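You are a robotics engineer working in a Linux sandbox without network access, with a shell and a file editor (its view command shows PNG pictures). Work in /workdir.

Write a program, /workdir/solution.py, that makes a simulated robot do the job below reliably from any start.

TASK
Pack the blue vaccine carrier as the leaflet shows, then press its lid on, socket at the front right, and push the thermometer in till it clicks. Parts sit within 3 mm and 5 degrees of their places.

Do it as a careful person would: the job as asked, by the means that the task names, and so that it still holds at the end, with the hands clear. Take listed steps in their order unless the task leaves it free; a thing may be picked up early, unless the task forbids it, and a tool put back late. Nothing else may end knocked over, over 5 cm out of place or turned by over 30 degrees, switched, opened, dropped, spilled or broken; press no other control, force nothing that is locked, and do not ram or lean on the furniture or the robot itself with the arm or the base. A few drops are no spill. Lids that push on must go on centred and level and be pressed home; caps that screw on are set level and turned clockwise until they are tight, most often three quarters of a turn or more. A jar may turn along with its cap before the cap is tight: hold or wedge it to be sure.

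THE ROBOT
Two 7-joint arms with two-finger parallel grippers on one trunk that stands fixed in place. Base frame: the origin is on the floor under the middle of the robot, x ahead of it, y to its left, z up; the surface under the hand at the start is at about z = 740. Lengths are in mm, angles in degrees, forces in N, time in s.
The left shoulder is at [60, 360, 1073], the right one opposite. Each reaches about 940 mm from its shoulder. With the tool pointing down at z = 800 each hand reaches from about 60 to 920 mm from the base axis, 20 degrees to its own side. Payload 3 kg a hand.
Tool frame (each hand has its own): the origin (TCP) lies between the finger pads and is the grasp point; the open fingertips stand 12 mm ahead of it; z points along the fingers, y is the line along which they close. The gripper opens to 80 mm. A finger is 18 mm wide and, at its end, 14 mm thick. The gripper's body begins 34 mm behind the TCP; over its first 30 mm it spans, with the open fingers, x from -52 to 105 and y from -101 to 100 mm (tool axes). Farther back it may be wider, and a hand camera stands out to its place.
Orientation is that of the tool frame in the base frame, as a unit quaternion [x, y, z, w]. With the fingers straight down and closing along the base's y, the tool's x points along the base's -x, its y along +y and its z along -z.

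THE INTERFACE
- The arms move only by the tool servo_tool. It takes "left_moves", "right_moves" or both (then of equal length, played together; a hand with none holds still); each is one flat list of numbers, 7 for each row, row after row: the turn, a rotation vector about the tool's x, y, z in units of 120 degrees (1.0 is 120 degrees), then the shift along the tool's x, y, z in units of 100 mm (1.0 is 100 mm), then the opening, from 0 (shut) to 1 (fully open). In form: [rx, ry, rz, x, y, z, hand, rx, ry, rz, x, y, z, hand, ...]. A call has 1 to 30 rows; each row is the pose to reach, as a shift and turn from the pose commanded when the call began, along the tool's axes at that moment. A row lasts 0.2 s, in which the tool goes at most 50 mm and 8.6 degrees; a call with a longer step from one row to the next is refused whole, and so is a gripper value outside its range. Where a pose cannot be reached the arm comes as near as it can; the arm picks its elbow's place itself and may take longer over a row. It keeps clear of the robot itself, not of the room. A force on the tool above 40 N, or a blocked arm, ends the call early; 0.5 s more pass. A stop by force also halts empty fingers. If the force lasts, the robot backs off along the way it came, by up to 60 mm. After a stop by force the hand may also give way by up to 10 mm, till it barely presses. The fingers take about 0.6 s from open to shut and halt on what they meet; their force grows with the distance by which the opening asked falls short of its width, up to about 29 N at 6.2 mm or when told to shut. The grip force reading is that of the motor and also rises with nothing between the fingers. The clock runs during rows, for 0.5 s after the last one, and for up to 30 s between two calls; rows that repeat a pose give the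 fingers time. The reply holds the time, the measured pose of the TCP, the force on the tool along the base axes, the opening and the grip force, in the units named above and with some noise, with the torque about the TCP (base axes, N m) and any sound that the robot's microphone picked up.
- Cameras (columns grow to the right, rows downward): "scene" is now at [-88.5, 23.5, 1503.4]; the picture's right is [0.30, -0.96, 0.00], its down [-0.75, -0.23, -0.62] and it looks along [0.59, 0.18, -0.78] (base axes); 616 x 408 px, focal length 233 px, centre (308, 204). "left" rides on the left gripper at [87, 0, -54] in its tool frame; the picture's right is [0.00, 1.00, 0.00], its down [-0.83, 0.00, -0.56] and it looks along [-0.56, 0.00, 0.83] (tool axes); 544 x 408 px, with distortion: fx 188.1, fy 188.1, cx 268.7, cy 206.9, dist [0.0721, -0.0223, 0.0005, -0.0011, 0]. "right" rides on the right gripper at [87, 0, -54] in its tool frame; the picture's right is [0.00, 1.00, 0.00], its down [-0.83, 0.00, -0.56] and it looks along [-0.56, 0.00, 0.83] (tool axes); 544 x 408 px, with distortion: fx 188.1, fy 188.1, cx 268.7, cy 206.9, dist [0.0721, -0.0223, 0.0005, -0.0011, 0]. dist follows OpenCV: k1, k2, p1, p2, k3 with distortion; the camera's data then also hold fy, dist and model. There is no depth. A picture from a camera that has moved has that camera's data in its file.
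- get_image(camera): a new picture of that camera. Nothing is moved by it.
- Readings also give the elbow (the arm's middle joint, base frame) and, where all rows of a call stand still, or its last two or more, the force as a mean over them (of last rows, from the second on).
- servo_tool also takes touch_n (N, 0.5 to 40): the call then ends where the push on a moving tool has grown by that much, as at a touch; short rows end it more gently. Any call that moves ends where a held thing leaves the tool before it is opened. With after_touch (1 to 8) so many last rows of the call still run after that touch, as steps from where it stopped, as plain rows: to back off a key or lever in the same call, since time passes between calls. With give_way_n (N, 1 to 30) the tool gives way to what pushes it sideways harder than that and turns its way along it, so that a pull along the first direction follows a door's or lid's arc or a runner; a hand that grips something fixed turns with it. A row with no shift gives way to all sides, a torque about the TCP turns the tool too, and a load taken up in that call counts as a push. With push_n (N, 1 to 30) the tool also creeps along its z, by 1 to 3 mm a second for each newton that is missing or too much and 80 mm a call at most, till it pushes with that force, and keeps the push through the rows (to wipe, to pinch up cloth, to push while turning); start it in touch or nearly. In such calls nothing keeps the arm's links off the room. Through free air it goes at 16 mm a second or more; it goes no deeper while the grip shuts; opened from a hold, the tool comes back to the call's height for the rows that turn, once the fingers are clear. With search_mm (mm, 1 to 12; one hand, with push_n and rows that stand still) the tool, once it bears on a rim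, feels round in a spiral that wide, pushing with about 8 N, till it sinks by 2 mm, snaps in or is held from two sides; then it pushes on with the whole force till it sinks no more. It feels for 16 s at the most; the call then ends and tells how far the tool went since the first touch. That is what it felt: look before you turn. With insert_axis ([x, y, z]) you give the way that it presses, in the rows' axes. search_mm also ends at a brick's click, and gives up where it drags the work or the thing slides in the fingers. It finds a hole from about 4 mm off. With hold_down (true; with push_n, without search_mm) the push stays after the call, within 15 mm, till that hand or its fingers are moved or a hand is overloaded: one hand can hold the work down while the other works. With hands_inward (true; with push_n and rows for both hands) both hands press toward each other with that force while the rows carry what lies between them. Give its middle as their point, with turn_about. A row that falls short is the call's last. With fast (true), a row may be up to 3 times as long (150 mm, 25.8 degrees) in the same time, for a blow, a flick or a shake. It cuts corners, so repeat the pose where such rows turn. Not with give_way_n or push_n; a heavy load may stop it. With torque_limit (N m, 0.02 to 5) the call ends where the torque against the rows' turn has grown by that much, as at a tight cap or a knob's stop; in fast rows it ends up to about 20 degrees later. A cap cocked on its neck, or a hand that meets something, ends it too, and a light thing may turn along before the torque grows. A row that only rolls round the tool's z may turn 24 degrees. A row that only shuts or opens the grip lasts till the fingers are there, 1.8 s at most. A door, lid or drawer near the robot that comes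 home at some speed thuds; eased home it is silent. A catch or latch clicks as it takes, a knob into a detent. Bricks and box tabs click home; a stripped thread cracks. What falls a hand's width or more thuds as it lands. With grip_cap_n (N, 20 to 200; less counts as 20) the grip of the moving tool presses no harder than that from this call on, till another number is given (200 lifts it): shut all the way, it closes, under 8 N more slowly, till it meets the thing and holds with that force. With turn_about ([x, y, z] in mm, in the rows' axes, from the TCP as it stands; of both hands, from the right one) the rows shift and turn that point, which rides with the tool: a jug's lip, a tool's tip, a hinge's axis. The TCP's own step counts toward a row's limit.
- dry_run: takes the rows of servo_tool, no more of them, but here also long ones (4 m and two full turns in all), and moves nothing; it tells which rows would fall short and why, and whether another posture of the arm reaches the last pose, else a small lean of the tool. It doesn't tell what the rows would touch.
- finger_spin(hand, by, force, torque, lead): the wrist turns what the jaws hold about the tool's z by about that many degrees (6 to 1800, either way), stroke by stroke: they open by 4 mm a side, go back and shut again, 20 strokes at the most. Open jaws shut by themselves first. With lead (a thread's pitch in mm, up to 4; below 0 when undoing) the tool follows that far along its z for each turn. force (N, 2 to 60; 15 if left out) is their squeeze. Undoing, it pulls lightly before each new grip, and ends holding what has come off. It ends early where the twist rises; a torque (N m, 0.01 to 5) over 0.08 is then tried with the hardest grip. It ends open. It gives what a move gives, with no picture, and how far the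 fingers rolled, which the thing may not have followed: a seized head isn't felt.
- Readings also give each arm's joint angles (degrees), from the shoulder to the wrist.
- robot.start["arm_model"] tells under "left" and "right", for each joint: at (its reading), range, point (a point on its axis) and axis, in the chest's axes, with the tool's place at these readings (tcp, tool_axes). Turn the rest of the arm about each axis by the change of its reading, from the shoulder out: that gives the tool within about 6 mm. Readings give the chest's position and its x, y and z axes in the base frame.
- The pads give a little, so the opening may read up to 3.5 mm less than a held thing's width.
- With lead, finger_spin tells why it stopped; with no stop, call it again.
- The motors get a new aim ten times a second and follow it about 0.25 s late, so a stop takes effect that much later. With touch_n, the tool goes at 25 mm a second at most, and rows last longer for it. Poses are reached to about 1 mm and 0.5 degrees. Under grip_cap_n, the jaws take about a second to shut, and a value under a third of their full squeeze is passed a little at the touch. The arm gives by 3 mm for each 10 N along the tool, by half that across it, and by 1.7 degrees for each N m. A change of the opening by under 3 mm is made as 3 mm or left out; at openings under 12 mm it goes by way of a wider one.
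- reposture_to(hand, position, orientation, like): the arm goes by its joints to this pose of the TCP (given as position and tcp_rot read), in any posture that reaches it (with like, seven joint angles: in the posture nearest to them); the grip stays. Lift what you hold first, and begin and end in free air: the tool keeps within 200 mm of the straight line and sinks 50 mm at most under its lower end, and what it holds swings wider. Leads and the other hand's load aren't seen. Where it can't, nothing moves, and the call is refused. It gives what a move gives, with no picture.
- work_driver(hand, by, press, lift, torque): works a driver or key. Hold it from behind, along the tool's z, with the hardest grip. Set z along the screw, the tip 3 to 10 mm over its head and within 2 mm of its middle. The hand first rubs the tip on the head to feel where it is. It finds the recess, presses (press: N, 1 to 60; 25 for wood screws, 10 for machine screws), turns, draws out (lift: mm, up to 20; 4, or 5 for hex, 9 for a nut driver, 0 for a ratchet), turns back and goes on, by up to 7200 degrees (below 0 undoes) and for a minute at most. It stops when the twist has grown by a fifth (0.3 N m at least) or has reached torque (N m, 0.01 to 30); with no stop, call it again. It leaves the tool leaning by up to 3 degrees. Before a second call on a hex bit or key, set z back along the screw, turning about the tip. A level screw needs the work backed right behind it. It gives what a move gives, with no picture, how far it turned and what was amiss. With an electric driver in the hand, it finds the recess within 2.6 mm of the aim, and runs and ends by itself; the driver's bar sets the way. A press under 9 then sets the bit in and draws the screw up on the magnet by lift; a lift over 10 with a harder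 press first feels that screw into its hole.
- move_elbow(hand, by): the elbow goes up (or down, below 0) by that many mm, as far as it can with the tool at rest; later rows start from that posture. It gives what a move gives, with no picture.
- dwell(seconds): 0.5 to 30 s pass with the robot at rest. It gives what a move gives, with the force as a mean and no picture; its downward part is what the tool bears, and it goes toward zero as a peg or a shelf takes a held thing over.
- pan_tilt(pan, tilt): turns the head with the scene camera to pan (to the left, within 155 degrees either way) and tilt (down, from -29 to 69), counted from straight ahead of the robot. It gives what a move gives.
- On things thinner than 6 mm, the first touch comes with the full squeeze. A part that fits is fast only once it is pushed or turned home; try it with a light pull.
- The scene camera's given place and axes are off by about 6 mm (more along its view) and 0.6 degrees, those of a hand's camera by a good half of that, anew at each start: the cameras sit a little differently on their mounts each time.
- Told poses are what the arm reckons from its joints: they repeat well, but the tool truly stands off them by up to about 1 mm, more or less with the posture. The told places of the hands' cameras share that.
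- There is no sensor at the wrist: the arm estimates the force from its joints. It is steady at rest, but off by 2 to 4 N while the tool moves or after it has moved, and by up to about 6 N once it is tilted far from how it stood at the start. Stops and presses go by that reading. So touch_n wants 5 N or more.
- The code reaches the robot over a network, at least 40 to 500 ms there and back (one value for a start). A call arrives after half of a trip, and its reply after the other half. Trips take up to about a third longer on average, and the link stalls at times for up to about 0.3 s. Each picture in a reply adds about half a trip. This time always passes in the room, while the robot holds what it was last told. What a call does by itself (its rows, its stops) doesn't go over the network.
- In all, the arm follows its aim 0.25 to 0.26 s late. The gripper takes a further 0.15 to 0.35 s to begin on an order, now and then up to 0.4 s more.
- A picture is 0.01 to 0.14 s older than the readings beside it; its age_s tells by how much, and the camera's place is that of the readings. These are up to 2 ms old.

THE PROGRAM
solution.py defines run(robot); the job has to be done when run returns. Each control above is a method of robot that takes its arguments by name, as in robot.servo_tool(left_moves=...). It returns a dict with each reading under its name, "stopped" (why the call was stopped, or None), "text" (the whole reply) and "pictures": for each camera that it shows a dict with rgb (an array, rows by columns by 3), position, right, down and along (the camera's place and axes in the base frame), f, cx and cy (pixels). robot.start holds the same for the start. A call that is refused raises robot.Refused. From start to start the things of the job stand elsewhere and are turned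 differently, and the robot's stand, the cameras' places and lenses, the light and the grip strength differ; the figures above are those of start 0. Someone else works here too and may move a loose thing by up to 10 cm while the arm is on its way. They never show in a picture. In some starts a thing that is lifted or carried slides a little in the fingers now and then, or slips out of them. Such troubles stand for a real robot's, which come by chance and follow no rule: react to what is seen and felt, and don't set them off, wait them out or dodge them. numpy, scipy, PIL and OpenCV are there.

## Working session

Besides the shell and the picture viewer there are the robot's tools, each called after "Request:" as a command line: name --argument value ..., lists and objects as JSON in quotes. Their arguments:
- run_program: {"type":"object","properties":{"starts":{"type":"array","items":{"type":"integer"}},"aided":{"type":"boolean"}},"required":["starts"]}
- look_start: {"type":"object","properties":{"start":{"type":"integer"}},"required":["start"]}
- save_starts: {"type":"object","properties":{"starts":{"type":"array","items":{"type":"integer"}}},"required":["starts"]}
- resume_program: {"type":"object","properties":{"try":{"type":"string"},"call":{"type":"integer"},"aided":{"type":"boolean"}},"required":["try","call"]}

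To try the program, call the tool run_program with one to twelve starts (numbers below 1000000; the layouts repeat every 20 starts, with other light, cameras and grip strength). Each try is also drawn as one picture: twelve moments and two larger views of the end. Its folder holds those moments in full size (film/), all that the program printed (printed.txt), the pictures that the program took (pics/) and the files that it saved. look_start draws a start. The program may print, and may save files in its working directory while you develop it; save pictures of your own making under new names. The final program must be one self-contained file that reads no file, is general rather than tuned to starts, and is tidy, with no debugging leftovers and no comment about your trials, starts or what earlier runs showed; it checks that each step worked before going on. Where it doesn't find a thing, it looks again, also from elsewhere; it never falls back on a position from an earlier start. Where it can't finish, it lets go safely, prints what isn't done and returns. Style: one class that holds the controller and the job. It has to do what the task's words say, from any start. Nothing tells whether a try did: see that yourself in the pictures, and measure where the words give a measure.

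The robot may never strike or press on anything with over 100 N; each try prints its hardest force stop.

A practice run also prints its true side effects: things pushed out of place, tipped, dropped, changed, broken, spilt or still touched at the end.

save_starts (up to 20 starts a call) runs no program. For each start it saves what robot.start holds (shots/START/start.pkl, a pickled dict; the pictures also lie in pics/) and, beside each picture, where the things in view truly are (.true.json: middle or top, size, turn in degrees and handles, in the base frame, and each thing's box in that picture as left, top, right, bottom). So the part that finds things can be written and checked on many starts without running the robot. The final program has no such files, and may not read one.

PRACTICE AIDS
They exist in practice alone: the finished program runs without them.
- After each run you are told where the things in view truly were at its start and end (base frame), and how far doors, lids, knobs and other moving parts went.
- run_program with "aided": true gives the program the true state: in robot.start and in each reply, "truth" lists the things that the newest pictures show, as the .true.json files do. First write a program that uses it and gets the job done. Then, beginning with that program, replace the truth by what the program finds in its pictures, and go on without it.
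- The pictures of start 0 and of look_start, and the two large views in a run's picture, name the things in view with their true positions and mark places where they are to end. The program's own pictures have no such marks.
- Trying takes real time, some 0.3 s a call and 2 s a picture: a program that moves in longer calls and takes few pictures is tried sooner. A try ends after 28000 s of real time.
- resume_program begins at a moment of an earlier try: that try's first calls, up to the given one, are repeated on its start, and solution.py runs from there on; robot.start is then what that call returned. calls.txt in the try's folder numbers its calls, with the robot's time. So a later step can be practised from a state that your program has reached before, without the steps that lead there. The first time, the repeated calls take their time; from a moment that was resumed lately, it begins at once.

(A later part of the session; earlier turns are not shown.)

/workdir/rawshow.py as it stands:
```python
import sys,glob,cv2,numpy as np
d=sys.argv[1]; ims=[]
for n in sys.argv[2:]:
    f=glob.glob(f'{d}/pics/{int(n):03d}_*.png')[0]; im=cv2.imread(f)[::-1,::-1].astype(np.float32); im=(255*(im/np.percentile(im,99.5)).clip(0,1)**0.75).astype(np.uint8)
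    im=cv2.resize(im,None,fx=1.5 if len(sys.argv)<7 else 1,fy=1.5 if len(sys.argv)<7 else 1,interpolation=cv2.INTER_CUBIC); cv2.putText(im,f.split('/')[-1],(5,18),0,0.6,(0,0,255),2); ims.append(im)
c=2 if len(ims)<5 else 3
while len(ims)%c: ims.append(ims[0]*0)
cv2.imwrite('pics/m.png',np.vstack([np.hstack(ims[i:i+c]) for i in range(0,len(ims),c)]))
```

View /workdir/runs/032_start118/film.png

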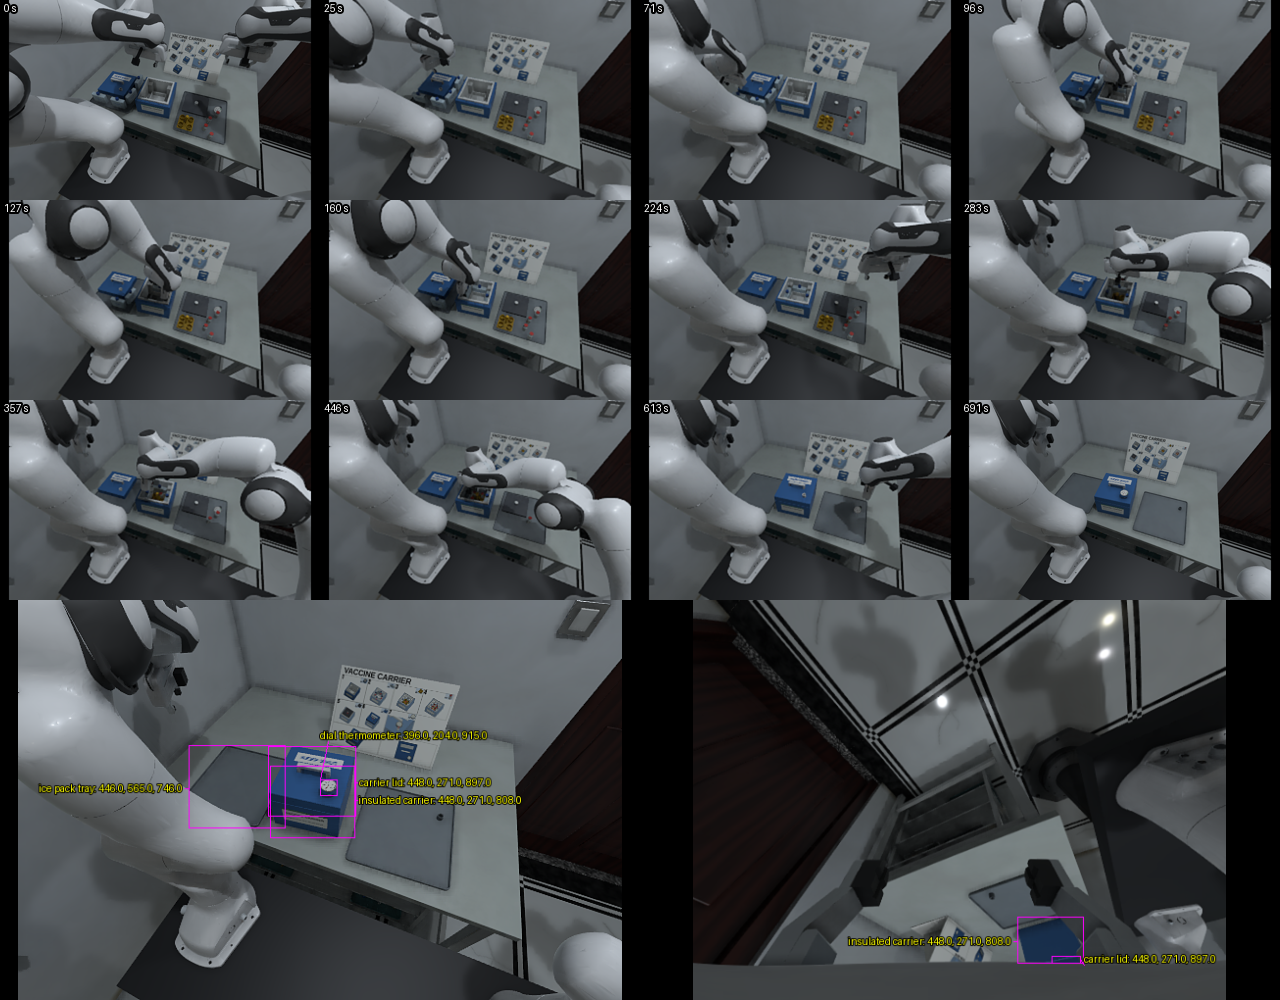

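```bash
cd /workdir && python3 - <<'E'
from PIL import Image, ImageDraw
import glob, os
fs=sorted(glob.glob('runs/032_start118/film/*.png'))
im=Image.open(fs[0]); print(im.size)
W,H=im.size
out=Image.new('RGB',(4*400,3*330))
for i,f in enumerate(fs):
    im=Image.open(f).convert('RGB')
    c=im.crop((int(W*0.58),int(H*0.42),int(W*0.78),int(H*0.67))).resize((400,330),Image.LANCZOS)
    c=c.point(lambda v:min(255,int(v*1.7)))
    ImageDraw.Draw(c).text((4,4),os.path.basename(f),fill=(255,0,0))
    out.paste(c,((i%4)*400,(i//4)*330))
out.save('pics/m_118c.png')
E
python3 rawshow.py runs/032_start118 150 152 158 183 186 226 229 254 257 && cp pics/m.png pics/m_118d.png
```

```text
(640, 400)
```

View /workdir/pics/m_118c.png

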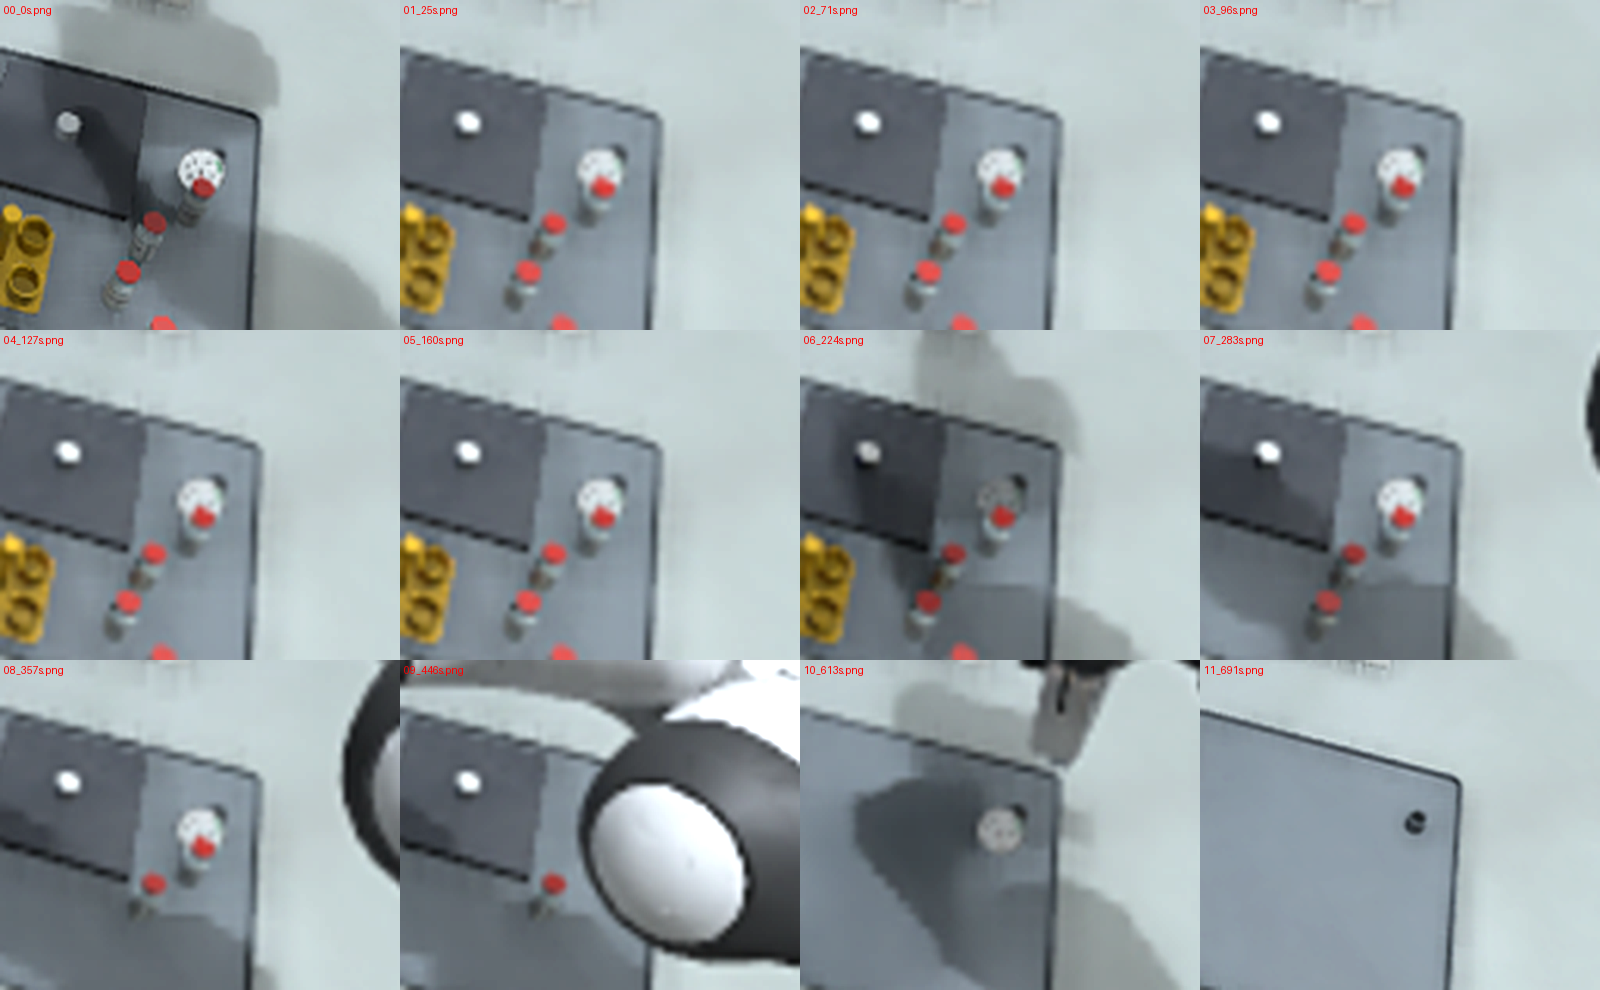

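View /workdir/pics/m_118d.png

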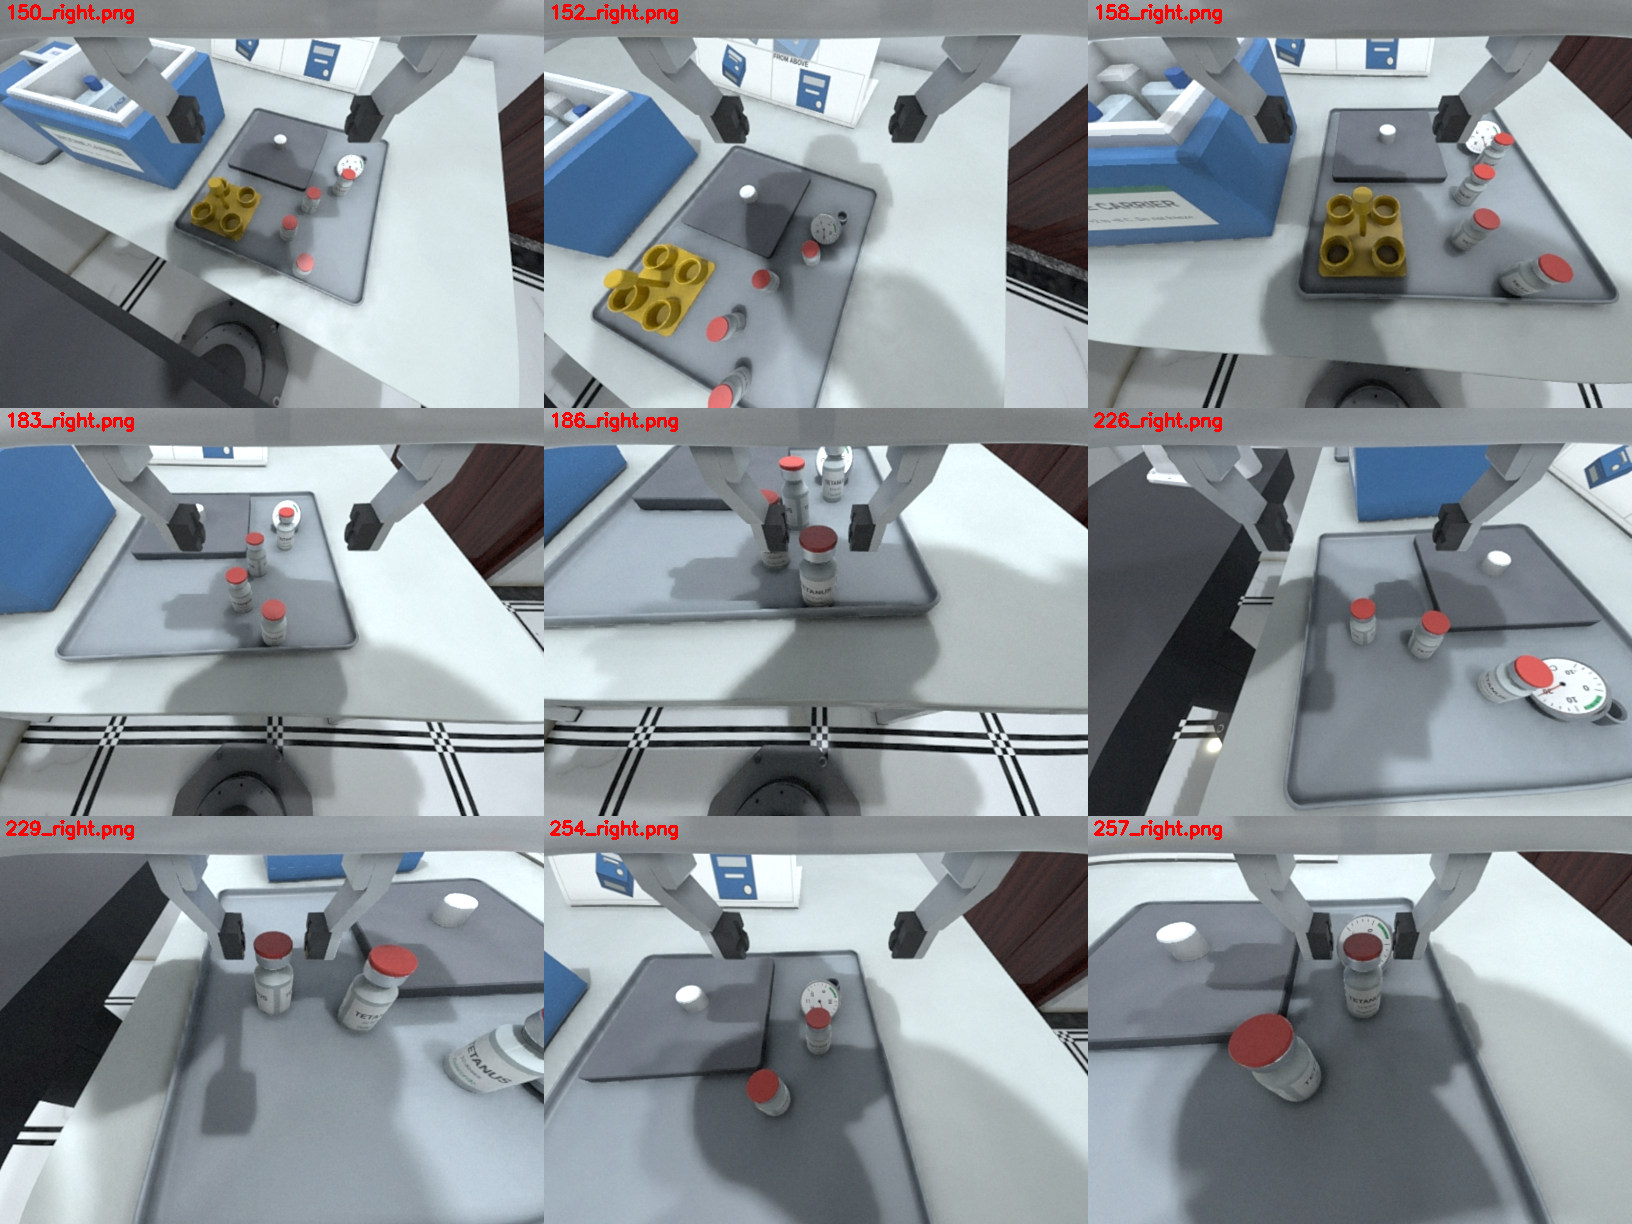

